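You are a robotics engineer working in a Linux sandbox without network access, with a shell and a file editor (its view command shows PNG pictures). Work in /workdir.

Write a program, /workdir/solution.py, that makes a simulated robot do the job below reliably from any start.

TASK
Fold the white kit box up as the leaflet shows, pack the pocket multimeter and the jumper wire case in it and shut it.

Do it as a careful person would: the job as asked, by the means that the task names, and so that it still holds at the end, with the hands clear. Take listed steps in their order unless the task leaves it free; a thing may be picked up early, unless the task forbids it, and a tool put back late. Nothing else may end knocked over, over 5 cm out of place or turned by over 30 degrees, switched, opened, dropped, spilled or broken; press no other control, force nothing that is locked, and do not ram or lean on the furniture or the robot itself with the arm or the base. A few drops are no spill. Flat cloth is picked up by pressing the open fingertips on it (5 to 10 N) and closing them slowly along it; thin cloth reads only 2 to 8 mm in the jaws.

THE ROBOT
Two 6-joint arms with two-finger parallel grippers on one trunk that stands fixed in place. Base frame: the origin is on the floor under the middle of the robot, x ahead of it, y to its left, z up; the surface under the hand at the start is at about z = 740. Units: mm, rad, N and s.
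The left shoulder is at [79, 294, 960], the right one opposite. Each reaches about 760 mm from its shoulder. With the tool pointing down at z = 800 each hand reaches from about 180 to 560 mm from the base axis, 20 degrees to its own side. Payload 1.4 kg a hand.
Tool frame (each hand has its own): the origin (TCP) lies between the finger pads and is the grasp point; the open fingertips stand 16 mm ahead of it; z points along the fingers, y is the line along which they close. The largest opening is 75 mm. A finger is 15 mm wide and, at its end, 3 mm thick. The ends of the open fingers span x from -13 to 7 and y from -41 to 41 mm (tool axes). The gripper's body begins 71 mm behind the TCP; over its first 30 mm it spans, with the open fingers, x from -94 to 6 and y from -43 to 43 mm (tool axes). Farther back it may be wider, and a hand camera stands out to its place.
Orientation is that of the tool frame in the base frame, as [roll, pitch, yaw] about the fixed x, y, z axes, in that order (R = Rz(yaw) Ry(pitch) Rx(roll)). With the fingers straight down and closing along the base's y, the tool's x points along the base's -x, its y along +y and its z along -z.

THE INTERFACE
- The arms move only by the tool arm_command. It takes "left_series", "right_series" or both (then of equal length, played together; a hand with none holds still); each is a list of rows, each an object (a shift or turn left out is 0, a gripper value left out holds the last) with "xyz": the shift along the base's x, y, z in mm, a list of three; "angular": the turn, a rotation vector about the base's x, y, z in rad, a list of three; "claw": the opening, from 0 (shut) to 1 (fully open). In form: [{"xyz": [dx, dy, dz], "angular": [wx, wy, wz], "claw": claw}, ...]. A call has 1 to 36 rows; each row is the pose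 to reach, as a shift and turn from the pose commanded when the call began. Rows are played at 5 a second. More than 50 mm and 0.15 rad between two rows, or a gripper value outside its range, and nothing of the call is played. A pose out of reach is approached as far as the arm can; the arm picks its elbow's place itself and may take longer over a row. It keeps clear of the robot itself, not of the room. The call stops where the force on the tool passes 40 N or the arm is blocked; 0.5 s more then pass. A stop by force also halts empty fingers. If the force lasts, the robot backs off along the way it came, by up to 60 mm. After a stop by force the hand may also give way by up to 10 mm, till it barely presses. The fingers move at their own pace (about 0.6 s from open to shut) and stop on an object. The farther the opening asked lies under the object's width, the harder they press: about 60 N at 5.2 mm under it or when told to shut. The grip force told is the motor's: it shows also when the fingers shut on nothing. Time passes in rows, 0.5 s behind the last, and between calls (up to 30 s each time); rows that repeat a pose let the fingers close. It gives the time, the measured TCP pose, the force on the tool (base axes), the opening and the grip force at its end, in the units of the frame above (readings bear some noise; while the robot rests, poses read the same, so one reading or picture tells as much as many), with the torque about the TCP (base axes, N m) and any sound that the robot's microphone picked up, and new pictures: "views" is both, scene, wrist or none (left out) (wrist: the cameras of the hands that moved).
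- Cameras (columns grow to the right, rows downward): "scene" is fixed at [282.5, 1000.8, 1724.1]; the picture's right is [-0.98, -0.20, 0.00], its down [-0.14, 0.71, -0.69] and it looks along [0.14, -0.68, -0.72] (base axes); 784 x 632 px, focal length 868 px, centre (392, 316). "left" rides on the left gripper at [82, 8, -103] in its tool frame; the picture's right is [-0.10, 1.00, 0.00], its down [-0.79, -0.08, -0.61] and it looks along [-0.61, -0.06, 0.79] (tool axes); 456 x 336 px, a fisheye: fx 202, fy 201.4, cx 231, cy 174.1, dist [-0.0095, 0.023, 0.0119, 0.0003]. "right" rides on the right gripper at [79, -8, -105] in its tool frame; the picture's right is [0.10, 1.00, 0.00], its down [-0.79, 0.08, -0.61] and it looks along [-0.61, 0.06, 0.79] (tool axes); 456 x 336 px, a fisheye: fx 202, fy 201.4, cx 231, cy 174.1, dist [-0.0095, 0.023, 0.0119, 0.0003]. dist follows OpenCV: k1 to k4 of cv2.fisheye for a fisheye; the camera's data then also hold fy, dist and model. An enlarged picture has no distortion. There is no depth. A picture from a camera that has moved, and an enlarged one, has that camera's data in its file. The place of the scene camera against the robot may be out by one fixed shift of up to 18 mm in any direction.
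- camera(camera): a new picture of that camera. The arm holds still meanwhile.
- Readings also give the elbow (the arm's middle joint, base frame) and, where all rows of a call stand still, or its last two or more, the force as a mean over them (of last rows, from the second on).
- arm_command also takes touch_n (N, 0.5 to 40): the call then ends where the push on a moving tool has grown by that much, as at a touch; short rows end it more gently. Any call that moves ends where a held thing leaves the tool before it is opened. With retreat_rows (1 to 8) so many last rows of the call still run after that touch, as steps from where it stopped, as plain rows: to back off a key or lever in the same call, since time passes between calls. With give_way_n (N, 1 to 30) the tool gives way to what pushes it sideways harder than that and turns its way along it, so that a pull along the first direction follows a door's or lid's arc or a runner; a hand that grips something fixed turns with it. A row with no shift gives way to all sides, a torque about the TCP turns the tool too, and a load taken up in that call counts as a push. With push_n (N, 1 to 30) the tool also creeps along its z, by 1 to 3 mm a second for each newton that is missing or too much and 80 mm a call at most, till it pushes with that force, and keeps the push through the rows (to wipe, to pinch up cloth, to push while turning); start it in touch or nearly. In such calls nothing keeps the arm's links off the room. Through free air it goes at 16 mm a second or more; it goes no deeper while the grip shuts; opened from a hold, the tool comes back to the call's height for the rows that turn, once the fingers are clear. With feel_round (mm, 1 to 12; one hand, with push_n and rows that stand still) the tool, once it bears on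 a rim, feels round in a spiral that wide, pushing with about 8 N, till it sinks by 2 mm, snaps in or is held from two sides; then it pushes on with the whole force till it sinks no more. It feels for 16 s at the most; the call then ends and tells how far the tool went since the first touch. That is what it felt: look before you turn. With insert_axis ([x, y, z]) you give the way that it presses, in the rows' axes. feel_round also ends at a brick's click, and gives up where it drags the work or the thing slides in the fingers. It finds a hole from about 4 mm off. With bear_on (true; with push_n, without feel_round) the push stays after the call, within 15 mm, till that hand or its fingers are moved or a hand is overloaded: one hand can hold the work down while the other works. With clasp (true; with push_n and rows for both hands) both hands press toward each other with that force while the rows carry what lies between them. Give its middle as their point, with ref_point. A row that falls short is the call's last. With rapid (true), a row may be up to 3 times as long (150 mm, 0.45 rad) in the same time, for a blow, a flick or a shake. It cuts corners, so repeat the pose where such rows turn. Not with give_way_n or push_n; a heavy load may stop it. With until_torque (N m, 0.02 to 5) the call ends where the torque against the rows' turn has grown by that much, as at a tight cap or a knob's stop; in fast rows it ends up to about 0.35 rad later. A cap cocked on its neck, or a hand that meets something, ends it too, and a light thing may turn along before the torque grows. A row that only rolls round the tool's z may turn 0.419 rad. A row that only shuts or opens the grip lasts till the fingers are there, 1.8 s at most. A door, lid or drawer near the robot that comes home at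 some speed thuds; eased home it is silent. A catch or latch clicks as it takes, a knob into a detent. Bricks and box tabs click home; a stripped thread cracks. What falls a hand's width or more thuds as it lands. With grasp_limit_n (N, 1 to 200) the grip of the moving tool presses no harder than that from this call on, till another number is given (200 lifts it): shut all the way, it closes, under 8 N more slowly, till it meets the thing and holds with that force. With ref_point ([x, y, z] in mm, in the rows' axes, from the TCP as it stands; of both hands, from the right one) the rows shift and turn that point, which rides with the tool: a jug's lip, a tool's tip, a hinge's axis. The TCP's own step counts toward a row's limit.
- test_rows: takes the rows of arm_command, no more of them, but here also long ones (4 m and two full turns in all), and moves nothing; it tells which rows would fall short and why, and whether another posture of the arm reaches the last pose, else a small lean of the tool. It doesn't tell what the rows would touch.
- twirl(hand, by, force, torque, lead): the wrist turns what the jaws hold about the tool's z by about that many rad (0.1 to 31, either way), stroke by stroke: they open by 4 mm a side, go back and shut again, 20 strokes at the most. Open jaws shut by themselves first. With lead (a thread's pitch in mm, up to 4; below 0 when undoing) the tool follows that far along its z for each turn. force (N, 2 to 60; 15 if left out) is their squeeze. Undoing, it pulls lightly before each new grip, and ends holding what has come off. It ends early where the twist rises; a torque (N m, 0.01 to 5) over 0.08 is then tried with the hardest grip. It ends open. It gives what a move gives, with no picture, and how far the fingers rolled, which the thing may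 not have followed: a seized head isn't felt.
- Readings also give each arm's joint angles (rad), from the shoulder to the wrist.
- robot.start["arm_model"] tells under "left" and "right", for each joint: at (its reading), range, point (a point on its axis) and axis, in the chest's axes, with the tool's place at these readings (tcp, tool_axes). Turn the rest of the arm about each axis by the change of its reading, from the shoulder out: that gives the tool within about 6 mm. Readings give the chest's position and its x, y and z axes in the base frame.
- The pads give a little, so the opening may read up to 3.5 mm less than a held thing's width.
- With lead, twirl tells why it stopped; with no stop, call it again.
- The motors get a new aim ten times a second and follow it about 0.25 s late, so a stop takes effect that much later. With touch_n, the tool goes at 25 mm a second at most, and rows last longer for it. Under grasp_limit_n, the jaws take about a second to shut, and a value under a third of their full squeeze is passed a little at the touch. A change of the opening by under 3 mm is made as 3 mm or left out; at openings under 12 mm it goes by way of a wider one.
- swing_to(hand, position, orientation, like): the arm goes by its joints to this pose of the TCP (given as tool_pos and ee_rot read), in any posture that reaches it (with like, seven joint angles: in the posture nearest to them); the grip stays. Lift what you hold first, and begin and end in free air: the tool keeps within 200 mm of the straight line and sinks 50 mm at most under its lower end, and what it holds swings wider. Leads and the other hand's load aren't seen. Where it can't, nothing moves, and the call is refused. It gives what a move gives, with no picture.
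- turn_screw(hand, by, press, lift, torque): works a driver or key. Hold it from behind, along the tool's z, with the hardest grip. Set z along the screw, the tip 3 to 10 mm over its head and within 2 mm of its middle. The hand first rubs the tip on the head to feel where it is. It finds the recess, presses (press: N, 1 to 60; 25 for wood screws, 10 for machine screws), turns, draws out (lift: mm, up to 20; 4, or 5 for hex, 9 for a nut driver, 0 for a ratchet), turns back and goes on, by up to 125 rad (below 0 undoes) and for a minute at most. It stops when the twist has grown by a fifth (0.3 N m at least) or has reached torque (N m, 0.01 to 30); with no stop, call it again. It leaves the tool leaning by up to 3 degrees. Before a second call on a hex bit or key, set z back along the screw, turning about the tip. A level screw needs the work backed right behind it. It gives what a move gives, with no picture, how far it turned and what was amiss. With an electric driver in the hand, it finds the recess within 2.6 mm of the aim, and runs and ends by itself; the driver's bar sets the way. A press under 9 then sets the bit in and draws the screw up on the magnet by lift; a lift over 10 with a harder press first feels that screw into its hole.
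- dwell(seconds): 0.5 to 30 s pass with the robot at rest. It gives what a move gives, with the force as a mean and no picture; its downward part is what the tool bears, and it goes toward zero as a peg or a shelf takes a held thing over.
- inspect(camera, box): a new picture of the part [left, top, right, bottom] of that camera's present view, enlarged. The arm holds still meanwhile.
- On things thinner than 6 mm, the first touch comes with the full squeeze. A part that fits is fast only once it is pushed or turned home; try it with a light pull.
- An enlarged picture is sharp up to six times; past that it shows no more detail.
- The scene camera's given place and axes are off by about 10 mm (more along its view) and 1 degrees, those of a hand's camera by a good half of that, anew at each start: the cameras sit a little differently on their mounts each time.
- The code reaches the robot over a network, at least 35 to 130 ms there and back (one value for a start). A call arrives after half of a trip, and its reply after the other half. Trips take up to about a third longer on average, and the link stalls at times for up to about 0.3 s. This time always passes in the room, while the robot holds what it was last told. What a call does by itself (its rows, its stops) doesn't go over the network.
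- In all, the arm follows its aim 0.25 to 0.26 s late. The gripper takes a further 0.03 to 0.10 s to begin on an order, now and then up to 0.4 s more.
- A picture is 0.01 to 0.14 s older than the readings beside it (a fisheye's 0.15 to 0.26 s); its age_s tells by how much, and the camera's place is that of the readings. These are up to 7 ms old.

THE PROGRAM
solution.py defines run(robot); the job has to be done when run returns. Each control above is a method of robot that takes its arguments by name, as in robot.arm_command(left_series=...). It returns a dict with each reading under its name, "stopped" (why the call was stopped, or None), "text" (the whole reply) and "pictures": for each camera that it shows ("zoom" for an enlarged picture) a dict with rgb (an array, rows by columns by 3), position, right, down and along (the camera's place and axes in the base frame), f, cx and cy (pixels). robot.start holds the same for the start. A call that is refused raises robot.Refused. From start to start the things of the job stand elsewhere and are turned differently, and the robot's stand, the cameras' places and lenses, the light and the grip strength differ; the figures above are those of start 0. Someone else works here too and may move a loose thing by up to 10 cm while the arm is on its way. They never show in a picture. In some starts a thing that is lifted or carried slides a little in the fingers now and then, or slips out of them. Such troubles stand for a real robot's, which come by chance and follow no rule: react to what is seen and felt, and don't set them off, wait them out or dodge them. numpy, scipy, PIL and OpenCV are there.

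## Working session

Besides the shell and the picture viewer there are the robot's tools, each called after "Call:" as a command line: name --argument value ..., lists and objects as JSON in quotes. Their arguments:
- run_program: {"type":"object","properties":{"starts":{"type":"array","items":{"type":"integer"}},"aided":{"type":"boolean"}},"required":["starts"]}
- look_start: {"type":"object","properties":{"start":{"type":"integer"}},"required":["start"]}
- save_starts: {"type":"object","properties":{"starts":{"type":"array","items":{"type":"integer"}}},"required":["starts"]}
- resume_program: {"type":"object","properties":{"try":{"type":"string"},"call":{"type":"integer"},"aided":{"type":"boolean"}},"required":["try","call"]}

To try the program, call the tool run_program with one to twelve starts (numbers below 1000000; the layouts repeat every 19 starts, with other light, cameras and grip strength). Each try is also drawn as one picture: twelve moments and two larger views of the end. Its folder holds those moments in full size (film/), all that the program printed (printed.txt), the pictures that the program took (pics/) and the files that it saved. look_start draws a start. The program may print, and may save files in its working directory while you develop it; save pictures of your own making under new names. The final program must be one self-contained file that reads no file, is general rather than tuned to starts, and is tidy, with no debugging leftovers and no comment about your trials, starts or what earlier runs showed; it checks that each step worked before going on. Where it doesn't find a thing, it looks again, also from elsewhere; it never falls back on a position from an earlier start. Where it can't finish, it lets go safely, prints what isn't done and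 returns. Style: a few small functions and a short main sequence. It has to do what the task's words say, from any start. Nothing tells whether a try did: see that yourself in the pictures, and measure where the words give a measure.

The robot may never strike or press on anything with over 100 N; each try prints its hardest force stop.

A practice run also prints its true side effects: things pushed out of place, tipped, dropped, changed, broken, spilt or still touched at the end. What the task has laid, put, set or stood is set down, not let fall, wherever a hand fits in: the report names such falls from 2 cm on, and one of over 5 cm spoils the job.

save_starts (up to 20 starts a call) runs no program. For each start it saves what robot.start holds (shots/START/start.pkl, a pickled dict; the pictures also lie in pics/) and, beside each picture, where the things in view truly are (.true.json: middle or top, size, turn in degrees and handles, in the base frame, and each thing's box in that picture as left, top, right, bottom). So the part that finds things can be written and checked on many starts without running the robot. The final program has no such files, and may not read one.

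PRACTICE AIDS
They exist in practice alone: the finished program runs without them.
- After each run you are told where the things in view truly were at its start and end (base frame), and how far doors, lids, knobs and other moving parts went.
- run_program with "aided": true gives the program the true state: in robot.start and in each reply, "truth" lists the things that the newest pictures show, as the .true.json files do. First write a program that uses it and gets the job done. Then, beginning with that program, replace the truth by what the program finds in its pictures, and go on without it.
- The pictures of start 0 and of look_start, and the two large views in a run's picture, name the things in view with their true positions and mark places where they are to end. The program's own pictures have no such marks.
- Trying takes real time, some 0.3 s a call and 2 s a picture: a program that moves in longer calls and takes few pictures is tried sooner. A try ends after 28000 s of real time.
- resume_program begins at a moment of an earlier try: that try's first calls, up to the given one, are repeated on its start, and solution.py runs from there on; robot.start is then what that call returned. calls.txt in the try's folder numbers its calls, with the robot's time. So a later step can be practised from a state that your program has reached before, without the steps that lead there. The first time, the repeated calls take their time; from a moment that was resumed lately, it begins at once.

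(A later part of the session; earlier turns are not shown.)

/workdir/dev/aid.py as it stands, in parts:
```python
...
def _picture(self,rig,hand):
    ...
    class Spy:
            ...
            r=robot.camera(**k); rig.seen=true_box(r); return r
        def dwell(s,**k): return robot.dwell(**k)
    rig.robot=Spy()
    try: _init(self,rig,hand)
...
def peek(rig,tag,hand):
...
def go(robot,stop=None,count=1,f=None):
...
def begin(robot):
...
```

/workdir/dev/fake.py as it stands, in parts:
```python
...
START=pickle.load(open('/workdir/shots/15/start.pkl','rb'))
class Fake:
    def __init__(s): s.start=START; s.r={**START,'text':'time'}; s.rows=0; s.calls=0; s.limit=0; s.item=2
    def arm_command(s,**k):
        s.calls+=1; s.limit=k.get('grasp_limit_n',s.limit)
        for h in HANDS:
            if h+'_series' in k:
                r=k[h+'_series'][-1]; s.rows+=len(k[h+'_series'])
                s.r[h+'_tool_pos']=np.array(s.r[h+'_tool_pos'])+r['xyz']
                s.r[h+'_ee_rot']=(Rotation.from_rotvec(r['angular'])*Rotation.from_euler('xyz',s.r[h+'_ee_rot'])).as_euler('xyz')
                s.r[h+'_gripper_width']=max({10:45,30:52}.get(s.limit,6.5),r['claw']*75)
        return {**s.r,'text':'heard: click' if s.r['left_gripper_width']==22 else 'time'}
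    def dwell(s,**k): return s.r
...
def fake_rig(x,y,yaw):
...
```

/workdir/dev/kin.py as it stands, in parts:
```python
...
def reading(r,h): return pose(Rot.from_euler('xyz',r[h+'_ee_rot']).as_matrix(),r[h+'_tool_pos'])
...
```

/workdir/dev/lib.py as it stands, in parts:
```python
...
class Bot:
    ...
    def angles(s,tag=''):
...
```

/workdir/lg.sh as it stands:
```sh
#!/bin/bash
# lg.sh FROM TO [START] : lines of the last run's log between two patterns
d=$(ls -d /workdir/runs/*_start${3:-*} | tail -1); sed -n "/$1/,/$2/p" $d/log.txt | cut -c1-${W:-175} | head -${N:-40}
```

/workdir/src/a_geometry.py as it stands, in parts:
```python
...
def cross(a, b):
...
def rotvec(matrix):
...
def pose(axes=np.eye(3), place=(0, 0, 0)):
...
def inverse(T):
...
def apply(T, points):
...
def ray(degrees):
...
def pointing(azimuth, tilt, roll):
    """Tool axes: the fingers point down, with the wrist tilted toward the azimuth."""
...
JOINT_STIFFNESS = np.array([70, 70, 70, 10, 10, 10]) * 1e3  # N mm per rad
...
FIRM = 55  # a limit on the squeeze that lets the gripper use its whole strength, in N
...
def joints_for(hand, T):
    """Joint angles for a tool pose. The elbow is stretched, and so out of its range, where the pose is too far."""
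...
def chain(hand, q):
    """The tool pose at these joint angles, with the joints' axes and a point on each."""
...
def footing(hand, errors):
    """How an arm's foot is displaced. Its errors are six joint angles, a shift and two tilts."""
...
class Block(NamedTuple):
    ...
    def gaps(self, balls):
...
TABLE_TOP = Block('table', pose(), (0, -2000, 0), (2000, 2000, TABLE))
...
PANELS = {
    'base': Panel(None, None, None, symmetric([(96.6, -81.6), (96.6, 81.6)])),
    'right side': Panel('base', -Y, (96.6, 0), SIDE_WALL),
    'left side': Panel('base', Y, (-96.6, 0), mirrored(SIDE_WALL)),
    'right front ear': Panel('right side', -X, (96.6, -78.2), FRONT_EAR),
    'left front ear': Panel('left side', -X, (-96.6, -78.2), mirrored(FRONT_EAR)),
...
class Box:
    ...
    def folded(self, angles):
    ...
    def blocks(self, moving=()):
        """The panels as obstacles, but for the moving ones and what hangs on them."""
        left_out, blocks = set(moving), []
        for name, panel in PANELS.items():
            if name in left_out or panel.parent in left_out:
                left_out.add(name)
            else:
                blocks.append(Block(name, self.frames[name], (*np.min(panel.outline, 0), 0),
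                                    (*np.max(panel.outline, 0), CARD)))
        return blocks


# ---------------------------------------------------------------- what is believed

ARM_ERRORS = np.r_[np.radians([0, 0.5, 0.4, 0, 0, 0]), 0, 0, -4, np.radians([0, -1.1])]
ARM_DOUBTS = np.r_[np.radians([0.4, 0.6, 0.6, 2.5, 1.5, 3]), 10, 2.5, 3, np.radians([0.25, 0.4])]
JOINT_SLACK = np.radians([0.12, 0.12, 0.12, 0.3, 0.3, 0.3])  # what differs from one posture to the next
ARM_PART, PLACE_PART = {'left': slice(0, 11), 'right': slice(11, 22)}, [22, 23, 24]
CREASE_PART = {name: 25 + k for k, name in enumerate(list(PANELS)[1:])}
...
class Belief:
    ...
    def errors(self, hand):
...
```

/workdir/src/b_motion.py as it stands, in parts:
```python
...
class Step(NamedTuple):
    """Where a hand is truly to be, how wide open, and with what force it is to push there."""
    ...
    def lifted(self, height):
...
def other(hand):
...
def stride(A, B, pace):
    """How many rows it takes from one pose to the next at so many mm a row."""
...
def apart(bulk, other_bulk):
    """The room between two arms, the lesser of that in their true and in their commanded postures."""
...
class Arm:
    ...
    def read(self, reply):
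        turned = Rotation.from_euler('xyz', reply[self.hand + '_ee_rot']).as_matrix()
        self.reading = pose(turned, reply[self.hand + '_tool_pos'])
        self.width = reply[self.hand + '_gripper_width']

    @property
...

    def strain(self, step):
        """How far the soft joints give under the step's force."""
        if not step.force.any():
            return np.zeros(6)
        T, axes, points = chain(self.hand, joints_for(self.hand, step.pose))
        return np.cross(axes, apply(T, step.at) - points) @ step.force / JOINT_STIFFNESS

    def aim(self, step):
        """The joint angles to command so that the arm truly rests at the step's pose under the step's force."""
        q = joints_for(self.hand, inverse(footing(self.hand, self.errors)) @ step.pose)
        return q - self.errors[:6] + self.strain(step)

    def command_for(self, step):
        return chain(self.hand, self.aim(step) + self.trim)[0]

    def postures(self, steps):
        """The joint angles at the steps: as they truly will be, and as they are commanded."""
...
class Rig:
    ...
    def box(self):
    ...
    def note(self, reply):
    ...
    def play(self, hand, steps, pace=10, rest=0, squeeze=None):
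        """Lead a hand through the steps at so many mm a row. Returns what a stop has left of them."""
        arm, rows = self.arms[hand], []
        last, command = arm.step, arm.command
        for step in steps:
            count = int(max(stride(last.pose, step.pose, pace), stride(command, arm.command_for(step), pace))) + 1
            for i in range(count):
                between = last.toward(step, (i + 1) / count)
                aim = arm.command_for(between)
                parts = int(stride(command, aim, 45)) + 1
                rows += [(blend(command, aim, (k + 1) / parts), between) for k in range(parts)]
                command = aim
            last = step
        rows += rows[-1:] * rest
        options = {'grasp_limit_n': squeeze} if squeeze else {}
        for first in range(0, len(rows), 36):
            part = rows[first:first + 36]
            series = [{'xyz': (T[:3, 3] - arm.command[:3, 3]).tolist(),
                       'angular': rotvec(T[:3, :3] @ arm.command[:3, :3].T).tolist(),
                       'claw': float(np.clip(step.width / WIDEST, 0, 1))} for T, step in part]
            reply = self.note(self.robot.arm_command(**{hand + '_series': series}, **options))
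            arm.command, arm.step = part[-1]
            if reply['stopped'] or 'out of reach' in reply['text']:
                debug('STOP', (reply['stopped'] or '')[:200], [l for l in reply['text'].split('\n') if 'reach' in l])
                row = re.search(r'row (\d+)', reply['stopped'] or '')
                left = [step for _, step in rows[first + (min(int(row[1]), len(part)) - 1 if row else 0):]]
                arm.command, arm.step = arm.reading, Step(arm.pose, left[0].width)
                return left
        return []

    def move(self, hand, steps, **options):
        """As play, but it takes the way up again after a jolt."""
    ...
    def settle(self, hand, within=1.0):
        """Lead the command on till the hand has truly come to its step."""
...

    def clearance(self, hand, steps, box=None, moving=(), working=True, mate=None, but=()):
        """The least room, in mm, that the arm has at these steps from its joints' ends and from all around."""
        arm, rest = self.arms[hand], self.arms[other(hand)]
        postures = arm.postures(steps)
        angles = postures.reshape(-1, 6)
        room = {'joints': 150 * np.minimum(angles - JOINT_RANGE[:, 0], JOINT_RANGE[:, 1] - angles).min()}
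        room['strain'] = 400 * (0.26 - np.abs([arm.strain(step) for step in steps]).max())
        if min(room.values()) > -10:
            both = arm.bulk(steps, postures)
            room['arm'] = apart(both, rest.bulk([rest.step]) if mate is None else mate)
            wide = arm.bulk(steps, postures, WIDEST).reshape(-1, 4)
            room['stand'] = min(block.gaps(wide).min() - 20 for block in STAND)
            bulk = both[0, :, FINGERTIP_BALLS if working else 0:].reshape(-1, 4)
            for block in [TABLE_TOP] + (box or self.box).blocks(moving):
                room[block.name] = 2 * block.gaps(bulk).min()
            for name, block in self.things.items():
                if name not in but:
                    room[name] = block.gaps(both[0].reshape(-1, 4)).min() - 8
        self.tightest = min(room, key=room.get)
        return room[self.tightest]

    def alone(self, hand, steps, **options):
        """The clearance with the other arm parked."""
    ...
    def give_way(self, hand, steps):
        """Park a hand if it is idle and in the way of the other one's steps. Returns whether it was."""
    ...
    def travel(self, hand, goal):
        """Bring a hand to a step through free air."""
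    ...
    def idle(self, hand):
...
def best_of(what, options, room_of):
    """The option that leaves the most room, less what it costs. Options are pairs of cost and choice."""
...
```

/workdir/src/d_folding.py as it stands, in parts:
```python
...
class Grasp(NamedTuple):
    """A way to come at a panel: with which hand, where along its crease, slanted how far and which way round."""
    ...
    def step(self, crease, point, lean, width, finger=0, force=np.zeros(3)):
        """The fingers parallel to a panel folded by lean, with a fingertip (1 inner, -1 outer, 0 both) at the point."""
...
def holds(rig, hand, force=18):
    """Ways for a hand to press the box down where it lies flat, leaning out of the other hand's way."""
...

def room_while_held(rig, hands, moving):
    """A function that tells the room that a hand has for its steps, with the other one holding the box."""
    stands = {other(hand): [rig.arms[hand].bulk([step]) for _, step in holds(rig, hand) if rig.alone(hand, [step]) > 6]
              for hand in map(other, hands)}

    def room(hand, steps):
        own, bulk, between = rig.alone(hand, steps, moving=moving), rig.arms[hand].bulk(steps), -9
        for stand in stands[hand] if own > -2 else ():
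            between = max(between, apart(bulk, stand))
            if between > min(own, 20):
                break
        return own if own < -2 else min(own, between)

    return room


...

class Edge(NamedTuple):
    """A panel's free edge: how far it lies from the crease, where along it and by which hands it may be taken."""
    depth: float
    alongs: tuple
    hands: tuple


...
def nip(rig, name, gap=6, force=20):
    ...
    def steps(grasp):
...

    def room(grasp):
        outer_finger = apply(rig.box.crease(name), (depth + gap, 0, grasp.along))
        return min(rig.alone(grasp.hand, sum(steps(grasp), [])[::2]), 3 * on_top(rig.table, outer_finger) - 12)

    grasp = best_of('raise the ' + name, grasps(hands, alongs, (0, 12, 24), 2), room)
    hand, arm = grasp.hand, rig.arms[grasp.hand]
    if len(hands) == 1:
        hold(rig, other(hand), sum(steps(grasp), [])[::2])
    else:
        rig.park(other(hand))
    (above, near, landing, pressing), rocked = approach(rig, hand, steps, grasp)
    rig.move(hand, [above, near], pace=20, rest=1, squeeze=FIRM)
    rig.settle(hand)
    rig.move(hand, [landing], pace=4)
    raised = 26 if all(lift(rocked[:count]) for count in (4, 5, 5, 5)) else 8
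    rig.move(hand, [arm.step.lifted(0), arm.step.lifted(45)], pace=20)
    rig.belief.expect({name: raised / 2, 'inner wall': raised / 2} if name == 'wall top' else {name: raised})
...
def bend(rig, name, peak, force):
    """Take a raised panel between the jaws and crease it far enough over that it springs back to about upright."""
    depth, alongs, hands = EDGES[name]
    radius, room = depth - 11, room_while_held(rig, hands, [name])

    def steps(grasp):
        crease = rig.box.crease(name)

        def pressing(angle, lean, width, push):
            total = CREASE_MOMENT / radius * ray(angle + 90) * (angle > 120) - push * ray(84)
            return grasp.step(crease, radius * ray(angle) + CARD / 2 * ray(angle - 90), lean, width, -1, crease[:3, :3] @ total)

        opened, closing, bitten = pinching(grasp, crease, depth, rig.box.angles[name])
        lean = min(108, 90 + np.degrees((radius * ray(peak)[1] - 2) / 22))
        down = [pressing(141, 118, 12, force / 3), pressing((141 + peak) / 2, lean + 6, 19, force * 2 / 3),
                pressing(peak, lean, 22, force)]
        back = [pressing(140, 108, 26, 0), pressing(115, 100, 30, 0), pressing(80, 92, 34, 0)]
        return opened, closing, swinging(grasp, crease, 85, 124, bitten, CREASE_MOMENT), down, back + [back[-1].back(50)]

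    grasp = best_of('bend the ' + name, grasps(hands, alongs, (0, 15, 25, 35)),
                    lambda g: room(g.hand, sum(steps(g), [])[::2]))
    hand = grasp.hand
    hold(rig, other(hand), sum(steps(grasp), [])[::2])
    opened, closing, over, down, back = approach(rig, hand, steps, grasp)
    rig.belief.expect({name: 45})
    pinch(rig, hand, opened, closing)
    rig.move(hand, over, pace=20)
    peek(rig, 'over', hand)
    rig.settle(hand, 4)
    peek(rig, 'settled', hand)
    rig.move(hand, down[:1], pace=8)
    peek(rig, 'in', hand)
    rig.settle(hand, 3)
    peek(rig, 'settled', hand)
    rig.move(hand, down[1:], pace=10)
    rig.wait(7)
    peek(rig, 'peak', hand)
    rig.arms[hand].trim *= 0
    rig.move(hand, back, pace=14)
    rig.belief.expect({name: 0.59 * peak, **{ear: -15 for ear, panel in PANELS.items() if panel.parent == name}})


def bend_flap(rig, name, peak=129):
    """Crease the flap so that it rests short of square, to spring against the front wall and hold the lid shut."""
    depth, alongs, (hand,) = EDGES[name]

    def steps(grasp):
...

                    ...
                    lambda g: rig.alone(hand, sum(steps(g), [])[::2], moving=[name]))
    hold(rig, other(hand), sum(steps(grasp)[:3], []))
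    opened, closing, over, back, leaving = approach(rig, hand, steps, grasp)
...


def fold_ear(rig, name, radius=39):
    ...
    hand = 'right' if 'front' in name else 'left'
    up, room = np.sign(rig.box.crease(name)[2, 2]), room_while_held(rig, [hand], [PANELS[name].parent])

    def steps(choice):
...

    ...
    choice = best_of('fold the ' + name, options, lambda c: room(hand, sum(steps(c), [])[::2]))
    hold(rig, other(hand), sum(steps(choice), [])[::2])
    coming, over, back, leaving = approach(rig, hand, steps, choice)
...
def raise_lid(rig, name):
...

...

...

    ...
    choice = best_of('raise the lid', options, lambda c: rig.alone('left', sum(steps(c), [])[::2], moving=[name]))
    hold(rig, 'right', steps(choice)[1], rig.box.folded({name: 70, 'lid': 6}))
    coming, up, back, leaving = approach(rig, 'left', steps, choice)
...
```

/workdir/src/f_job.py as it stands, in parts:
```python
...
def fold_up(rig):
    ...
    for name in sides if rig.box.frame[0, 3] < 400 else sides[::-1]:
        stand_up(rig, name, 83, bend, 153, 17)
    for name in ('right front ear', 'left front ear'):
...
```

```bash
cd /workdir && N=70 W=230 ./lg.sh 'plan' 'xxxx' 15
```

```text
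 plan bend the right side left -40 15 -1 17.9 strain
 plan hold the box z[0.01,0.57,-0.82]x[-1.0,0.02,-0.0] 28.1 strain
 look 19 85/93s1 386,62,-0.9 rs=21 ls=86 lfe=-4 lbe=-5 | d3,-1,0.2 
 [280.5]  pinched l [98.6 39.7 28. ][96.5 39.7 28.2] e[-1.7 -0.2 -5.6][-0.4 0.5 0.3] w2.1 F[-1 1 -1] t 
 [283.9] over l [76.9 39.6 23.6][75.1 39.6 22.5] e[-2.4 -0.3 -5.1][-0.4 0.9 -0. ] w2.1 F[4 1 2] t | d3,-1,0.4 rs=123
 [286.9] settled l [76.2 41.2 24.9][74.4 41.2 23.7] e[-3.1 1.1 -3.9][0.4 0.8 0.1] w2.1 F[ 5 -1 -2] t[ 0 -2 0 0 2 -1] | d2,-1,0.9 rs=123
 [289.9] in l [64.8 44.1 21. ][53.2 44.4 15. ] e[-5.2 4. -4.5][ 1.5 0.5 -0.7] w13.1 F[ 5 -1 2] t[ 0 -2 0 0 2 -1] | d1,-0,1.1 rs=135
 [292.9] settled l [66. 43.1 22.3][54.3 43.1 16.4] e[-3.9 3. -3. ][0.6 1. 0.2] w13.1 F[4 0 2] t[ 0 -2 -1 -2 1 -1] | d1,-0,1.2 rs=136
STOP stopped in row 13 (left hand): the arm was blocked (hand on something outside); the commanded pose is now the measured one []
STOP stopped in row 14 (left hand): the arm was blocked (hand on something outside); the commanded pose is now the measured one []
STOP stopped in row 13 (left hand): the arm was blocked (hand on something outside); the commanded pose is now the measured one []
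 plan look z[-0.0,-0.26,-0.97]x[0.02,0.97,-0.26] 51.5 joints
 box [366.   49.    8.1] 0.29
[315.6] #20 bend right side 122/166s10 129/142s5 129/143s1 > rs=82 365,53,6.9 | d5,-3,0.1 rfe=-4 rbe=-6
```

```bash
cd /workdir && cat > solution.py <<'E'
exec(open('/workdir/dev/aid.py').read())
def run(robot):
    rig=begin(robot)
    def err(tag,h='left'):
        a=rig.arms[h]; print(tag,rig.reply['time_s'],a.reading[:3,3]-a.command[:3,3],np.degrees(joints_for(h,a.reading)-joints_for(h,a.command)),np.round(rig.reply[h+'_contact_force']))
    def anchor(h='left',T=None):
        a=rig.arms[h]; T=a.reading if T is None else T; a.command=T
        try:
            r=rig.note(robot.swing_to(hand=h,position=T[:3,3].tolist(),orientation=Rotation.from_matrix(T[:3,:3]).as_euler('xyz').tolist(),like=list(rig.reply[h+'_joint angles'])))
        except robot.Refused as e: print('refused',e)
    h='left'; A=rig.arms[h]
    S=lambda *p,F=0*Z,t=0:Step(pose(pointing(180,t,180),p),0,np.array(F,float))
    def probe(tag):
        for d in (1,-1):
            rig.move(h,[S(400+30*d,150+30*d,880+30*d),S(400,150,880)],pace=20); err(tag)
    probe('start')
    anchor(T=A.command); err('anchored to command'); probe('after')
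    rig.move(h,[S(430,120,800,t=20),S(430,120,758,t=20)],pace=20)
    for F in (10,15,20,24,28,32,36):
        st=S(430,120,758,F=(0,0,-F),t=20); left=rig.play(h,[st],pace=14); print(F,np.round(A.strain(st),2).tolist(),end=' '); err('press')
        if left: break
    rig.move(h,[S(430,120,800,t=20)],pace=20); probe('lost')
    anchor(); err('anchored'); probe('after')
    rig.move(h,[S(430,120,800,t=20),S(430,120,758,t=20)],pace=20)
    rig.play(h,[S(430,120,758,F=(0,0,-40),t=20)],pace=14); err('press'); anchor(); err('anchored in contact')
    rig.move(h,[S(430,120,800,t=20)],pace=20); probe('after')
E
```

```text
(no output)
```

Call:
run_program --starts '[15]'

```text
start 15: the program ran to its end; ended at 43 s after 25 calls; force stops 0; side effects: none; picture: runs/080_start15/film.png
truly, at the start (base frame, mm): white kit box middle [408.0, 105.0, 741.0], turned 5.0 degrees; pocket multimeter middle [339.0, -268.0, 751.0], turned -165.0 degrees; white kit box inside top [408.0, 107.0, 743.0], turned 5.0 degrees; jumper wire case middle [467.0, -211.0, 749.0], turned 131.0 degrees; white kit box inner wall middle [421.0, -53.0, 741.0], turned to 0.0 degrees (shut 90.0, open 0.0); white kit box wall top middle [419.0, -26.0, 741.0], turned to -0.0 degrees (shut 90.0, open 0.0); white kit box left front ear middle [297.0, -12.0, 741.0], turned to -0.0 degrees (shut 90.0, open 0.0); white kit box lid flap middle [383.0, 405.0, 741.0], turned to 0.0 degrees (shut 90.0, open 0.0); white kit box front wall middle [417.0, 0.0, 741.0], turned to -0.0 degrees (shut 90.0, open 0.0); white kit box left lid wing middle [281.0, 304.0, 741.0], turned to 0.0 degrees (shut 90.0, open 0.0); white kit box lid middle [391.0, 310.0, 741.0], turned to 0.0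 degrees (shut 90.0, open 0.0); white kit box right front ear middle [537.0, 8.0, 741.0], turned to -0.0 degrees (shut 90.0, open 0.0); white kit box left back ear middle [280.0, 200.0, 741.0], turned to 0.0 degrees (shut 90.0, open 0.0); white kit box left side middle [288.0, 95.0, 741.0], turned to 0.0 degrees (shut 90.0, open 0.0); white kit box right lid wing middle [501.0, 322.0, 741.0], turned to 0.0 degrees (shut 90.0, open 0.0); white kit box back wall middle [399.0, 210.0, 741.0], turned to -0.0 degrees (shut 90.0, open 0.0)
truly, at the end (base frame, mm): white kit box middle [408.0, 105.0, 741.0], turned 5.0 degrees; pocket multimeter middle [339.0, -268.0, 751.0], turned -165.0 degrees; white kit box inside top [408.0, 107.0, 743.0], turned 5.0 degrees; jumper wire case middle [467.0, -211.0, 749.0], turned 131.0 degrees; white kit box back wall middle [399.0, 210.0, 742.0], turned to 0.1 degrees (shut 90.0, open 0.0); white kit box left side middle [288.0, 95.0, 742.0], turned to 0.1 degrees (shut 90.0, open 0.0); white kit box right side middle [528.0, 115.0, 742.0], turned to 0.1 degrees (shut 90.0, open 0.0); white kit box left back ear middle [280.0, 200.0, 742.0], turned to 0.1 degrees (shut 90.0, open 0.0); white kit box right back ear middle [519.0, 220.0, 742.0], turned to 0.1 degrees (shut 90.0, open 0.0); white kit box front wall middle [417.0, 0.0, 742.0], turned to -0.0 degrees (shut 90.0, open 0.0); white kit box lid middle [391.0, 310.0, 742.0], turned to -0.1 degrees (shut 90.0, open 0.0); white kit box wall top middle [419.0, -26.0, 742.0], turned to -0.0 degrees (shut 90.0, open 0.0); white kit box left front ear middle [297.0, -12.0, 742.0], turned to -0.0 degrees (shut 90.0, open 0.0); white kit box left lid wing middle [281.0, 304.0,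 742.0], turned to -0.0 degrees (shut 90.0, open 0.0); white kit box right front ear middle [537.0, 8.0, 742.0], turned to -0.0 degrees (shut 90.0, open 0.0); white kit box right lid wing middle [501.0, 322.0, 742.0], turned to 0.0 degrees (shut 90.0, open 0.0)
truly, parts that move: white kit box inner wall turns from 90 (shut) to 0 (open) degrees: 0 at the start, 0 to 0 on the way, -0 at the end; white kit box wall top turns from 90 (shut) to 0 (open) degrees: -0 at the start, -0 to -0 on the way, -0 at the end; white kit box left front ear turns from 90 (shut) to 0 (open) degrees: -0 at the start, -0 to -0 on the way, -0 at the end; white kit box lid flap turns from 90 (shut) to 0 (open) degrees: 0 at the start, 0 to 0 on the way, 0 at the end; white kit box front wall turns from 90 (shut) to 0 (open) degrees: -0 at the start, -0 to -0 on the way, -0 at the end; white kit box left lid wing turns from 90 (shut) to 0 (open) degrees: 0 at the start, 0 to 0 on the way, -0 at the end; white kit box lid turns from 90 (shut) to 0 (open) degrees: 0 at the start, -0.1 to 0 on the way, -0.1 at the end; white kit box right front ear turns from 90 (shut) to 0 (open) degrees: -0 at the start, -0 to -0 on the way, -0 at the end
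start 4.6 [ 0.4  0.4 -0.3] [ 0.   0.3 -0.4  0.3  0.2 -0.2] [2. 0. 1.]
start 6.4 [-1.6 -0.5 -0.2] [ 0.1 -0.3  0.4 -0.2 -0.   0.1] [-4.  2. -1.]
anchored to command 7.1 [-0.5 -0.4  0. ] [ 0.1 -0.1  0.2 -0.1  0.   0.1] [-2.  0. -0.]
after 8.9 [0.2 2.  0. ] [-0.2  0.3 -0.4  0.6  0.1 -0.3] [ 3. -1. -0.]
after 10.7 [-1.4 -2.3  2.2] [ 0.4 -0.4  0.   0.2  0.1  0.4] [-3.  1. -1.]
10 [0.0, 0.06, 0.03, 0.04, -0.01, 0.0] press 14.5 [ 32.1 -15.5  28.5] [ 0.1 -3.2 -1.9 -2.3  0.6  0.1] [ 1. -1. 12.]
15 [0.0, 0.09, 0.05, 0.06, -0.01, 0.0] press 15.6 [ 49.2 -21.1  40.1] [-0.1 -5.  -2.3 -4.   0.9  0.1] [ 2. -0. 18.]
20 [0.0, 0.11, 0.07, 0.08, -0.02, 0.0] press 16.6 [ 65.5 -28.4  50.4] [-0.1 -6.5 -3.2 -5.1  1.3  0. ] [-1. -1. 22.]
24 [0.0, 0.14, 0.08, 0.1, -0.02, 0.0] press 17.6 [ 77.  -34.9  56. ] [ 0.  -7.4 -4.1 -5.5  1.4 -0. ] [ 0. -1. 25.]
28 [0.0, 0.16, 0.09, 0.12, -0.03, 0.0] press 18.6 [ 88.7 -41.5  59.2] [ 0.2 -8.  -5.1 -6.   1.6 -0. ] [ 2. -0. 28.]
32 [0.0, 0.18, 0.11, 0.14, -0.03, 0.0] press 19.5 [103.3 -46.8  64.7] [ 0.  -9.1 -6.1 -6.7  1.8 -0. ] [ 1.  0. 32.]
STOP stopped in row 2 (left hand): the arm was blocked (hand on something outside); the commanded pose is now the measured one []
36 [0.0, 0.2, 0.12, 0.15, -0.03, 0.0] press 20.9 [0. 0. 0.] [0. 0. 0. 0. 0. 0.] [0. 1. 5.]
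lost 24.6 [-10.3   6.8 -11.2] [-0.2  0.4  2.4 -0.3  0.2 -0.6] [ 5. -2.  0.]
lost 26.4 [-10.9   4.7 -10.5] [ 0.   0.   2.8 -0.7  0.2 -0.3] [-4.  1. -1.]
anchored 27.2 [ 0.8 -0.8  0.5] [ 0.1 -0.1 -0.1 -0.1  0.1  0.1] [ 2. -1.  0.]
after 29.3 [ 1.2  1.2 -1.2] [-0.2  0.6 -0.7  0.5  0.1 -0.2] [ 4. -2.  0.]
after 31.1 [ 0.7 -1.4  1.2] [ 0.2  0.3 -0.7  0.5  0.1  0.4] [-3.  2. -1.]
STOP stopped in row 13 (left hand): the arm was blocked (hand on something outside); the commanded pose is now the measured one []
press 36.8 [0. 0. 0.] [0. 0. 0. 0. 0. 0.] [-1.  1.  6.]
anchored in contact 37.6 [ 0.8 -0.1  0.7] [-0.   0.  -0.3  0.3  0.   0.1] [-1.  0.  2.]
after 41.4 [ 1.8  1.5 -1.2] [-0.1  0.7 -0.8  0.4  0.4 -0.3] [ 6. -2. -1.]
after 43.2 [1.6 0.9 1.3] [-0.2 -0.  -0.3  0.1  0.1 -0.1] [-3.  2. -1.]
```

```bash
cd /workdir && cat > dev/t.py <<'E'
exec(open('/workdir/dev/fake.py').read())
np.set_printoptions(precision=3)
rig=fake_rig(386,62,-1)
def tell(tag,h,st):
    A=rig.arms[h]; C=A.command_for(st); Z0=A.command_for(st._replace(force=0*Z))
    print(tag,A.strain(st),'pos',round(np.linalg.norm(C[:3,3]-Z0[:3,3])),'rot',round(np.linalg.norm(rotvec(C[:3,:3]@Z0[:3,:3].T)),2))
S=lambda *p,F=0*Z,t=0:Step(pose(pointing(180,t,180),p),0,np.array(F,float))
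for F in (32,34,36): tell(F,'left',S(430,120,758,F=(0,0,-F),t=20))
def pr(grasp,name,angle,lean,width,push,radius=36):
    crease=rig.box.crease(name)
    total = CREASE_MOMENT / radius * ray(angle + 90) * (angle > 120) - push * ray(84)
    return grasp.step(crease, radius * ray(angle) + CARD / 2 * ray(angle - 90), lean, width, -1, crease[:3, :3] @ total)
g=Grasp('left',-40,15,-1)
a=[pr(g,'right side',141,118,12,17/3),pr(g,'right side',147,114,19,17*2/3),pr(g,'right side',153,108,22,17)]
for s in a: tell('far','left',s)
A=rig.arms['left']
print([int(max(stride(x.pose,y.pose,10),stride(A.command_for(x),A.command_for(y),10)))+1 for x,y in zip(a,a[1:])])
for l in (100,94,88): tell(('far',l),'left',pr(g,'right side',153,l,22,20))
rig=fake_rig(406,107,4.4); g=Grasp('left',0,-15,1)
tell('near ok','left',pr(g,'left side',153,108,22,17))
for l in (100,94,88): tell(('near',l),'left',pr(g,'left side',153,l,22,20))
for h in HANDS:
    c,st=min(holds(rig,h),key=lambda p:p[0]); tell('hold45',h,st)
E
python dev/t.py
```

```text
32 [ 0.     0.182  0.106  0.136 -0.03   0.   ] pos 143 rot 0.42
34 [ 0.     0.193  0.113  0.144 -0.032  0.   ] pos 152 rot 0.45
36 [ 0.     0.204  0.119  0.152 -0.034  0.   ] pos 160 rot 0.48
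far [ 0.008  0.057  0.048  0.154 -0.058  0.033] pos 84 rot 0.27
far [ 0.009  0.093  0.073  0.216 -0.082  0.046] pos 122 rot 0.4
far [ 0.009  0.129  0.095  0.248 -0.094  0.052] pos 149 rot 0.49
[7, 7]
('far', 100) [ 0.01   0.148  0.104  0.218 -0.08   0.044] pos 148 rot 0.49
('far', 94) [ 0.01   0.148  0.1    0.166 -0.058  0.033] pos 132 rot 0.43
('far', 88) [ 0.01   0.148  0.095  0.111 -0.037  0.021] pos 116 rot 0.36
near ok [-0.011  0.084  0.024 -0.205  0.107 -0.052] pos 56 rot 0.16
('near', 100) [-0.012  0.098  0.036 -0.159  0.097 -0.044] pos 49 rot 0.11
('near', 94) [-0.012  0.098  0.042 -0.105  0.074 -0.033] pos 46 rot 0.08
('near', 88) [-0.012  0.099  0.047 -0.052  0.049 -0.021] pos 49 rot 0.1
hold45 [0.    0.085 0.046 0.129 0.212 0.055] pos 95 rot 0.36
hold45 [ 0.     0.138  0.076  0.138  0.199 -0.055] pos 143 rot 0.38
```

```bash
cd /workdir && python - <<'E'
p='src/b_motion.py'; s=open(p).read()
old=s[s.index('    def strain(self, step):'):s.index('    def command_for')]
new='''    def strain(self, step):
        """How far the soft joints give under the step's force, and what share that is of the most they may give."""
        if not step.force.any():
            return np.zeros(6), 0
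        T, axes, points = chain(self.hand, joints_for(self.hand, step.pose))
        levers = np.cross(axes, apply(T, step.at) - points)
        give = levers @ step.force / JOINT_STIFFNESS
        share = max(np.linalg.norm(give @ levers) / 142, np.linalg.norm(give @ axes) / 0.41, np.abs(give).max() / 0.26)
        return give / max(share, 1), share

    def aim(self, step):
        """The joint angles to command so that the arm truly rests at the step's pose under the step's force."""
        q = joints_for(self.hand, inverse(footing(self.hand, self.errors)) @ step.pose)
        return q - self.errors[:6] + self.strain(step)[0]

'''
s=s.replace(old,new)
s=s.replace("room['strain'] = 400 * (0.26 - np.abs([arm.strain(step) for step in steps]).max())","room['strain'] = 100 * (1.15 - max(arm.strain(step)[1] for step in steps))")
s=s.replace('''        self.width = reply[self.hand + '_gripper_width']
''','''        self.width, self.joints = reply[self.hand + '_gripper_width'], reply[self.hand + '_joint angles']
''')
s=s.replace('''                arm.command, arm.step = arm.reading, Step(arm.pose, left[0].width)
                return left
        return []
''','''                self.anchor(hand)
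                arm.step = Step(arm.pose, left[0].width)
                return left
        return []

    def anchor(self, hand):
        """After a stop the commanded pose is not known. Command the pose that is read."""
        arm = self.arms[hand]
        arm.command, arm.trim = arm.reading, np.zeros(6)
        with contextlib.suppress(self.robot.Refused):
            self.note(self.robot.swing_to(
                hand=hand, position=arm.reading[:3, 3].tolist(), like=list(arm.joints),
                orientation=Rotation.from_matrix(arm.reading[:3, :3]).as_euler('xyz').tolist()))
''')
open(p,'w').write(s)
p='src/a_geometry.py'; s=open(p).read()
s='import contextlib\n'+s
open(p,'w').write(s)
p='src/d_folding.py'; s=open(p).read()
s=s.replace("        lean = min(108, 90 + np.degrees((radius * ray(peak)[1] - 2) / 22))\n","")
s=s.replace('''pressing(141, 118, 12, force / 3), pressing((141 + peak) / 2, lean + 6, 19, force * 2 / 3),
                pressing(peak, lean, 22, force)]''','''pressing(141, 114, 12, force / 3), pressing((141 + peak) / 2, 102, 19, force * 2 / 3),
                pressing(peak, 92, 22, force)]''')
s=s.replace("back = [pressing(140, 108, 26, 0), pressing(115, 100, 30, 0), pressing(80, 92, 34, 0)]","back = [pressing(140, 92, 26, 0), pressing(115, 92, 30, 0), pressing(80, 92, 34, 0)]")
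s=s.replace('''    peek(rig, 'over', hand)
    rig.settle(hand, 4)
    peek(rig, 'settled', hand)
    rig.move(hand, down[:1], pace=8)
    peek(rig, 'in', hand)
    rig.settle(hand, 3)
    peek(rig, 'settled', hand)
    rig.move(hand, down[1:], pace=10)
''','''    rig.move(hand, down[:1], pace=8)
    peek(rig, 'in', hand)
    rig.move(hand, down[1:], pace=10)
''')
open(p,'w').write(s)
p='dev/aid.py'; s=open(p).read()
s=s.replace('''        def dwell(s,**k): return robot.dwell(**k)
''','''        def dwell(s,**k): return robot.dwell(**k)
''')
open(p,'w').write(s)
E
sed -i 's/bend, 153, 17/bend, 153, 20/' src/f_job.py; sed -i 's/153,17/153,20/g' dev/map.py
cat > solution.py <<'E'
exec(open('/workdir/dev/aid.py').read())
def run(robot):
    go(robot)
E
```

```text
(no output)
```

Call:
resume_program --try "078_start15" --call 126 --aided true

```text
start 15: the program ran to its end; ended at 640 s after 188 calls; force stops 0; side effects: none; picture: runs/081_start15/film.png
truly, at the start (base frame, mm): white kit box middle [408.0, 105.0, 741.0], turned 5.0 degrees; pocket multimeter middle [339.0, -268.0, 751.0], turned -165.0 degrees; white kit box inside top [408.0, 107.0, 743.0], turned 5.0 degrees; jumper wire case middle [467.0, -211.0, 749.0], turned 131.0 degrees; white kit box inner wall middle [421.0, -53.0, 741.0], turned to 0.0 degrees (shut 90.0, open 0.0); white kit box wall top middle [419.0, -26.0, 741.0], turned to -0.0 degrees (shut 90.0, open 0.0); white kit box left front ear middle [297.0, -12.0, 741.0], turned to -0.0 degrees (shut 90.0, open 0.0); white kit box lid flap middle [383.0, 405.0, 741.0], turned to 0.0 degrees (shut 90.0, open 0.0); white kit box front wall middle [417.0, 0.0, 741.0], turned to -0.0 degrees (shut 90.0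, open 0.0); white kit box left lid wing middle [281.0, 304.0, 741.0], turned to 0.0 degrees (shut 90.0, open 0.0); white kit box lid middle [391.0, 310.0, 741.0], turned to 0.0 degrees (shut 90.0, open 0.0); white kit box right front ear middle [537.0, 8.0, 741.0], turned to -0.0 degrees (shut 90.0, open 0.0); white kit box left back ear middle [280.0, 200.0, 741.0], turned to 0.0 degrees (shut 90.0, open 0.0); white kit box left side middle [288.0, 95.0, 741.0], turned to 0.0 degrees (shut 90.0, open 0.0); white kit box right lid wing middle [501.0, 322.0, 741.0], turned to 0.0 degrees (shut 90.0, open 0.0); white kit box back wall middle [399.0, 210.0, 741.0], turned to -0.0 degrees (shut 90.0, open 0.0)
truly, at the end (base frame, mm): white kit box middle [334.0, 66.0, 742.0], turned -1.0 degrees; pocket multimeter middle [339.0, -268.0, 751.0], turned -165.0 degrees; white kit box inside top [334.0, 68.0, 744.0], turned -1.0 degrees; jumper wire case middle [467.0, -211.0, 749.0], turned 131.0 degrees; white kit box front wall middle [332.0, -39.0, 743.0], turned to -0.0 degrees (shut 90.0, open 0.0); white kit box wall top middle [332.0, -66.0, 743.0], turned to 0.2 degrees (shut 90.0, open 0.0); white kit box right front ear middle [444.0, -42.0, 762.0], turned to -13.7 degrees (shut 90.0, open 0.0); white kit box inner wall middle [331.0, -93.0, 743.0], turned to -0.0 degrees (shut 90.0, open 0.0); white kit box right side middle [440.0, 64.0, 764.0], turned to 66.9 degrees (shut 90.0, open 0.0); white kit box left front ear middle [231.0, -40.0, 766.0], turned to -4.4 degrees (shut 90.0, open 0.0); white kit box left side middle [235.0, 68.0, 766.0], turned to 84.8 degrees (shut 90.0, open 0.0); white kit box right back ear middle [441.0, 169.0, 763.0], turned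 to -0.0 degrees (shut 90.0, open 0.0); white kit box back wall middle [336.0, 171.0, 742.0], turned to 0.3 degrees (shut 90.0, open 0.0); white kit box left back ear middle [235.0, 172.0, 765.0], turned to -4.8 degrees (shut 90.0, open 0.0); white kit box lid middle [337.0, 271.0, 742.0], turned to 0.1 degrees (shut 90.0, open 0.0); white kit box right lid wing middle [447.0, 272.0, 742.0], turned to 0.1 degrees (shut 90.0, open 0.0)
truly, parts that move: white kit box inner wall turns from 90 (shut) to 0 (open) degrees: 0 at the start, 0 to 0 on the way, -0 at the end; white kit box wall top turns from 90 (shut) to 0 (open) degrees: -0 at the start, -0 to 0.3 on the way, 0.2 at the end; white kit box left front ear turns from 90 (shut) to 0 (open) degrees: -0 at the start, -4.5 to -0 on the way, -4.4 at the end; white kit box lid flap turns from 90 (shut) to 0 (open) degrees: 0 at the start, 0 to 0 on the way, 0 at the end; white kit box front wall turns from 90 (shut) to 0 (open) degrees: -0 at the start, -0 to 0.5 on the way, -0 at the end; white kit box left lid wing turns from 90 (shut) to 0 (open) degrees: 0 at the start, 0 to 0.6 on the way, 0.6 at the end; white kit box lid turns from 90 (shut) to 0 (open) degrees: 0 at the start, -0.1 to 0.2 on the way, 0.1 at the end; white kit box right front ear turns from 90 (shut) to 0 (open) degrees: -0 at the start, -46.3 to 0.8 on the way, -13.7 at the end
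STOP stopped in row 13 (left hand): the arm was blocked; the commanded pose is now the measured one []
STOP stopped in row 17 (left hand): the arm was blocked (hand on something outside); the commanded pose is now the measured one []
STOP stopped in row 16 (left hand): the arm was blocked (hand on something outside); the commanded pose is now the measured one []
STOP stopped in row 15 (left hand): the arm was blocked (hand on something outside); the commanded pose is now the measured one []
Trying again, as the left hand is held up.
[316.1] #20 bend right side 20/157s1 88/104s4 89/104s1 > rs=75 358,60,-0.6 | d7,0,0.4 rfe=-21
[339.0] #22 carried 144/156s2 141/156s1 > rs=72 379,56,-1.8 | d4,1,0.4 rfe=-16
[394.4] #24 bend right side 59/150s4 85/95s4 85/94s1 > rs=67 rfe=-13 337,63,-1.5 | d2,2,0.3 
[419.6] #26 carried 149/161s1 148/161s1 > 379,56,-2.0 | d1,2,0.3 rfe=-10
[473.9] #28 bend right side 25/149s3 84/93s4 85/94s1 > 336,66,-1.7 | d0,2,0.3 
[499.1] #30 carried 148/161s1 149/161s1 > 379,59,-2.0 | d-1,2,0.3 
[556.6] #32 bend right side 97/190s5 66/118s2 82/103s5 > rs=71 340,64,-1.9 | d-6,3,0.3 rs=68
[582.6] #34 carried 144/159s2 144/159s1 > rs=67 380,58,-1.8 | d-1,1,0.4 
[639.8] #36 bend right side 17/162s4 85/98s4 85/94s1 > 336,64,-1.3 | d-2,2,0.4 
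FAILED the right side is not in its place
```

```bash
cd /workdir && N=30 W=230 ./lg.sh 'plan' 'xxxx' 15; awk '$2>278 && $2<312' runs/081_start15/calls.txt | tr '\n' ';'
```

```text
 plan bend the right side left -40 15 -1 22.7 strain
 plan hold the box z[0.01,0.71,-0.71]x[-1.0,0.02,-0.0] 31.2 strain
 look 19 80/88s1 386,62,-1.0 rs=21 ls=86 lfe=-4 lbe=-5 | d3,-1,0.3 
 [279.0]  pinched l [99.3 40.3 27.6][97.2 40.3 27.8] e[-1. 0.4 -5.8][-0.2 0.6 0.3] w2.1 F[ 2 -1 -1] t 
STOP stopped in row 13 (left hand): the arm was blocked; the commanded pose is now the measured one []
 [290.4] in l [68.2 40.2 16.4][57.4 40.3 11.6] e[-1.1 0.3 -8.8][-0.1 0.4 -0.2] w11.8 F[ 4 -1 6] t | d-10,-3,0.5 rs=118 rfe=-46
STOP stopped in row 17 (left hand): the arm was blocked (hand on something outside); the commanded pose is now the measured one []
STOP stopped in row 16 (left hand): the arm was blocked (hand on something outside); the commanded pose is now the measured one []
STOP stopped in row 15 (left hand): the arm was blocked (hand on something outside); the commanded pose is now the measured one []
 plan look z[-0.0,-0.26,-0.97]x[0.02,0.97,-0.26] 51.3 joints
 box [345.  58.  -0.] 0.32
[316.1] #20 bend right side 20/157s1 88/104s4 89/104s1 > rs=75 358,60,-0.6 | d7,0,0.4 rfe=-21
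 plan move the box left side left 0 0 1 31.5 stand
 look 21 113/131s1 357,61,-0.8 rs=75 ls=87 lfe=-4 lbe=-5 | d9,-1,0.6 rfe=-21
 plan look z[-0.0,-0.0,-1.0]x[0.03,1.0,-0.0] 18.7 joints
[339.0] #22 carried 144/156s2 141/156s1 > rs=72 379,56,-1.8 | d4,1,0.4 rfe=-16
 plan bend the right side left 0 15 -1 23.9 strain
 plan hold the box z[0.02,0.71,-0.71]x[-1.0,0.03,-0.0] 25.3 jumper wire case
 look 23 64/84s1 379,57,-1.5 rs=73 ls=87 lfe=-4 lbe=-5 | d4,-0,0.1 rfe=-16
 [369.1]  pinched l [97.6 -0.3 29.4][95.5 -0.3 29.7] e[-2.7 -0.3 -3.9][0.2 0.6 0.2] w2.1 F[0 0 0] t 
 [376.2] in l [46.3 8.8 2.3][34.4 9. -1.8] e[-22.4 8.4 -22.1][ 2. 5. -0.3] w12.6 F[ 3 -1 5] t | d-43,5,-1.4 rs=105 rfe=-20
 [387.6] peak l [50.1 10.8 -6.2][28. 10.7 -5.7] e[-14.2 10.2 -24.8][1.8 3.1 0.2] w22.1 F[ 5 1 17] t | d-44,5,-1.5 rs=77 rfe=-20
 plan look z[-0.01,-0.26,-0.97]x[0.02,0.97,-0.26] 52.3 joints
 box [357.   64.    3.5] 0.29
[394.4] #24 bend right side 59/150s4 85/95s4 85/94s1 > rs=67 rfe=-13 337,63,-1.5 | d2,2,0.3 
 plan move the box left side left 0 0 1 11.9 stand
 look 25 68/74s1 335,63,-1.3 rs=67 ls=87 rfe=-13 lfe=-4 lbe=-5 | d3,2,0.1 
 plan look z[-0.0,-0.0,-1.0]x[0.03,1.0,-0.0] 19.3 joints
[419.6] #26 carried 149/161s1 148/161s1 > 379,56,-2.0 | d1,2,0.3 rfe=-10
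 plan bend the right side left 0 15 -1 23.8 strain
142 279.0 s arm_command;143 282.4 s arm_command;144 286.0 s arm_command;145 286.8 s swing_to;146 290.4 s arm_command;147 290.6 s camera;148 295.1 s arm_command;149 295.9 s swing_to;150 300.2 s arm_command;151 301.0 s swing_to;152 305.2 s arm_command;153 306.0 s swing_to;154 307.1 s arm_command;155 308.9 s arm_command;156 311.9 s arm_command;
```

```bash
cd /workdir && python - <<'E'
p='src/a_geometry.py'; s=open(p).read()
s=s.replace('''        return blocks


# ---------------------------------------------------------------- what is believed''','''        return blocks

    def sweep(self, name, angles):
        """The blocks that a panel and what hangs on it pass through as it is folded to these angles."""
        fixed = {block.name for block in self.blocks([name])}
        return [block for angle in angles for block in self.folded({name: angle}).blocks() if block.name not in fixed]


# ---------------------------------------------------------------- what is believed''')
open(p,'w').write(s)
p='src/b_motion.py'; s=open(p).read()
s=s.replace("def clearance(self, hand, steps, box=None, moving=(), working=True, mate=None, but=()):","def clearance(self, hand, steps, box=None, moving=(), working=True, mate=None, but=(), also=()):")
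s=s.replace('''            for block in [TABLE_TOP] + (box or self.box).blocks(moving):
                room[block.name] = 2 * block.gaps(bulk).min()
''','''            for block in [TABLE_TOP, *(box or self.box).blocks(moving), *also]:
                room[block.name] = min(2 * block.gaps(bulk).min(), room.get(block.name, np.inf))
''')
open(p,'w').write(s)
p='src/d_folding.py'; s=open(p).read()
old=s[s.index('def room_while_held'):s.index('class Edge')]
new='''def room_while_held(rig, hands, moving, sweep):
    """A function that tells the room that a hand has for its steps, with the other one holding the box."""
    stands = {other(hand): [rig.arms[hand].bulk([step]) for _, step in holds(rig, hand)
                            if rig.alone(hand, [step], also=sweep) > 6] for hand in map(other, hands)}

    def room(hand, steps):
        own, bulk, between = rig.alone(hand, steps, moving=[moving]), rig.arms[hand].bulk(steps), -9
        for stand in stands[hand] if own > -2 else ():
            between = max(between, apart(bulk, stand))
            if between > min(own, 20):
                break
        return own if own < -2 else min(own, between)

    return room


def hold(rig, hand, work, sweep=()):
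    """A hand presses the box down where it leaves room for the other hand's steps and for what they sweep along."""
    arm, mate = rig.arms[hand], rig.arms[other(hand)].bulk(work)
    if not rig.idle(hand) and rig.clearance(hand, [arm.step], mate=mate, also=sweep) > 4:
        return
    step = best_of('hold the box', holds(rig, hand), lambda s: min(
        rig.clearance(hand, [s], mate=mate, also=sweep), rig.alone(hand, [s, s.lifted(60)])))
    rig.give_way(other(hand), [step.lifted(30), step])
    rig.travel(hand, step.lifted(60))
    rig.move(hand, [step.lifted(10)], pace=20, squeeze=FIRM)
    rig.move(hand, [step.lifted(-4)], pace=4)
    rig.move(hand, [step], pace=16)


'''
s=s.replace(old,new)
s=s.replace("    radius, room = depth - 11, room_while_held(rig, hands, [name])\n","    radius, sweep = depth - 11, rig.box.sweep(name, (60, 90, 120, 150))\n    room = room_while_held(rig, hands, name, sweep)\n")
s=s.replace("    hold(rig, other(hand), sum(steps(grasp), [])[::2])\n    opened, closing, over, down, back","    hold(rig, other(hand), sum(steps(grasp), [])[::2], sweep)\n    opened, closing, over, down, back")
s=s.replace("hold(rig, other(hand), sum(steps(grasp)[:3], []))","hold(rig, other(hand), sum(steps(grasp)[:3], []), rig.box.sweep(name, (90, peak)))")
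s=s.replace("    up, room = np.sign(rig.box.crease(name)[2, 2]), room_while_held(rig, [hand], [PANELS[name].parent])\n","    up, sweep = np.sign(rig.box.crease(name)[2, 2]), rig.box.sweep(name, (90, 120, 150))\n    room = room_while_held(rig, [hand], PANELS[name].parent, sweep)\n")
s=s.replace("hold(rig, other(hand), sum(steps(choice), [])[::2])","hold(rig, other(hand), sum(steps(choice), [])[::2], sweep)")
s=s.replace("hold(rig, 'right', steps(choice)[1], rig.box.folded({name: 70, 'lid': 6}))","hold(rig, 'right', steps(choice)[1], rig.box.sweep(name, (45, 75)))")
open(p,'w').write(s)
E
sed -i "s/class Fake:/class Fake:\n    Refused=KeyError/" dev/fake.py
time OMP_NUM_THREADS=1 python dev/dry.py "[*range(10),15]"
```

```text
0 (32s): aside jumper wire case@380,-260,-45; aside pocket multimeter@280,-220,135; carried 382,55,-2.0
1 (33s): carried 377,55,0.0
2 (31s): aside jumper wire case@380,-260,0; carried 382,55,-2.0
3 (31s): aside jumper wire case@500,-220,135; aside pocket multimeter@360,-220,0; carried 402,55,-10.0; carried 382,55,-2.0
4 (35s): carried 397,55,-10.0; carried 382,55,-2.0; plan carry the jumper wire case @340,64,178 -1 -55 25 -21.2 table; plan carry the jumper wire case @360,-260,180 -1 -55 25 -13.1 joints; Trying again, as no room to carry the jumper wire case.; FAILED the jumper wire case is not in its place
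5 (32s): aside jumper wire case@340,-260,-45; carried 382,55,-2.0
6 (32s): aside jumper wire case@380,-260,0; carried 382,55,-2.0
7 (32s): carried 382,55,-2.0
8 (35s): aside jumper wire case@380,-260,0; aside pocket multimeter@280,-260,0; carried 382,55,-2.0
9 (31s): carried 382,55,-2.0
15 (31s): carried 382,55,-2.0
real	3m12.309s
user	5m47.439s
sys	0m0.179s
```

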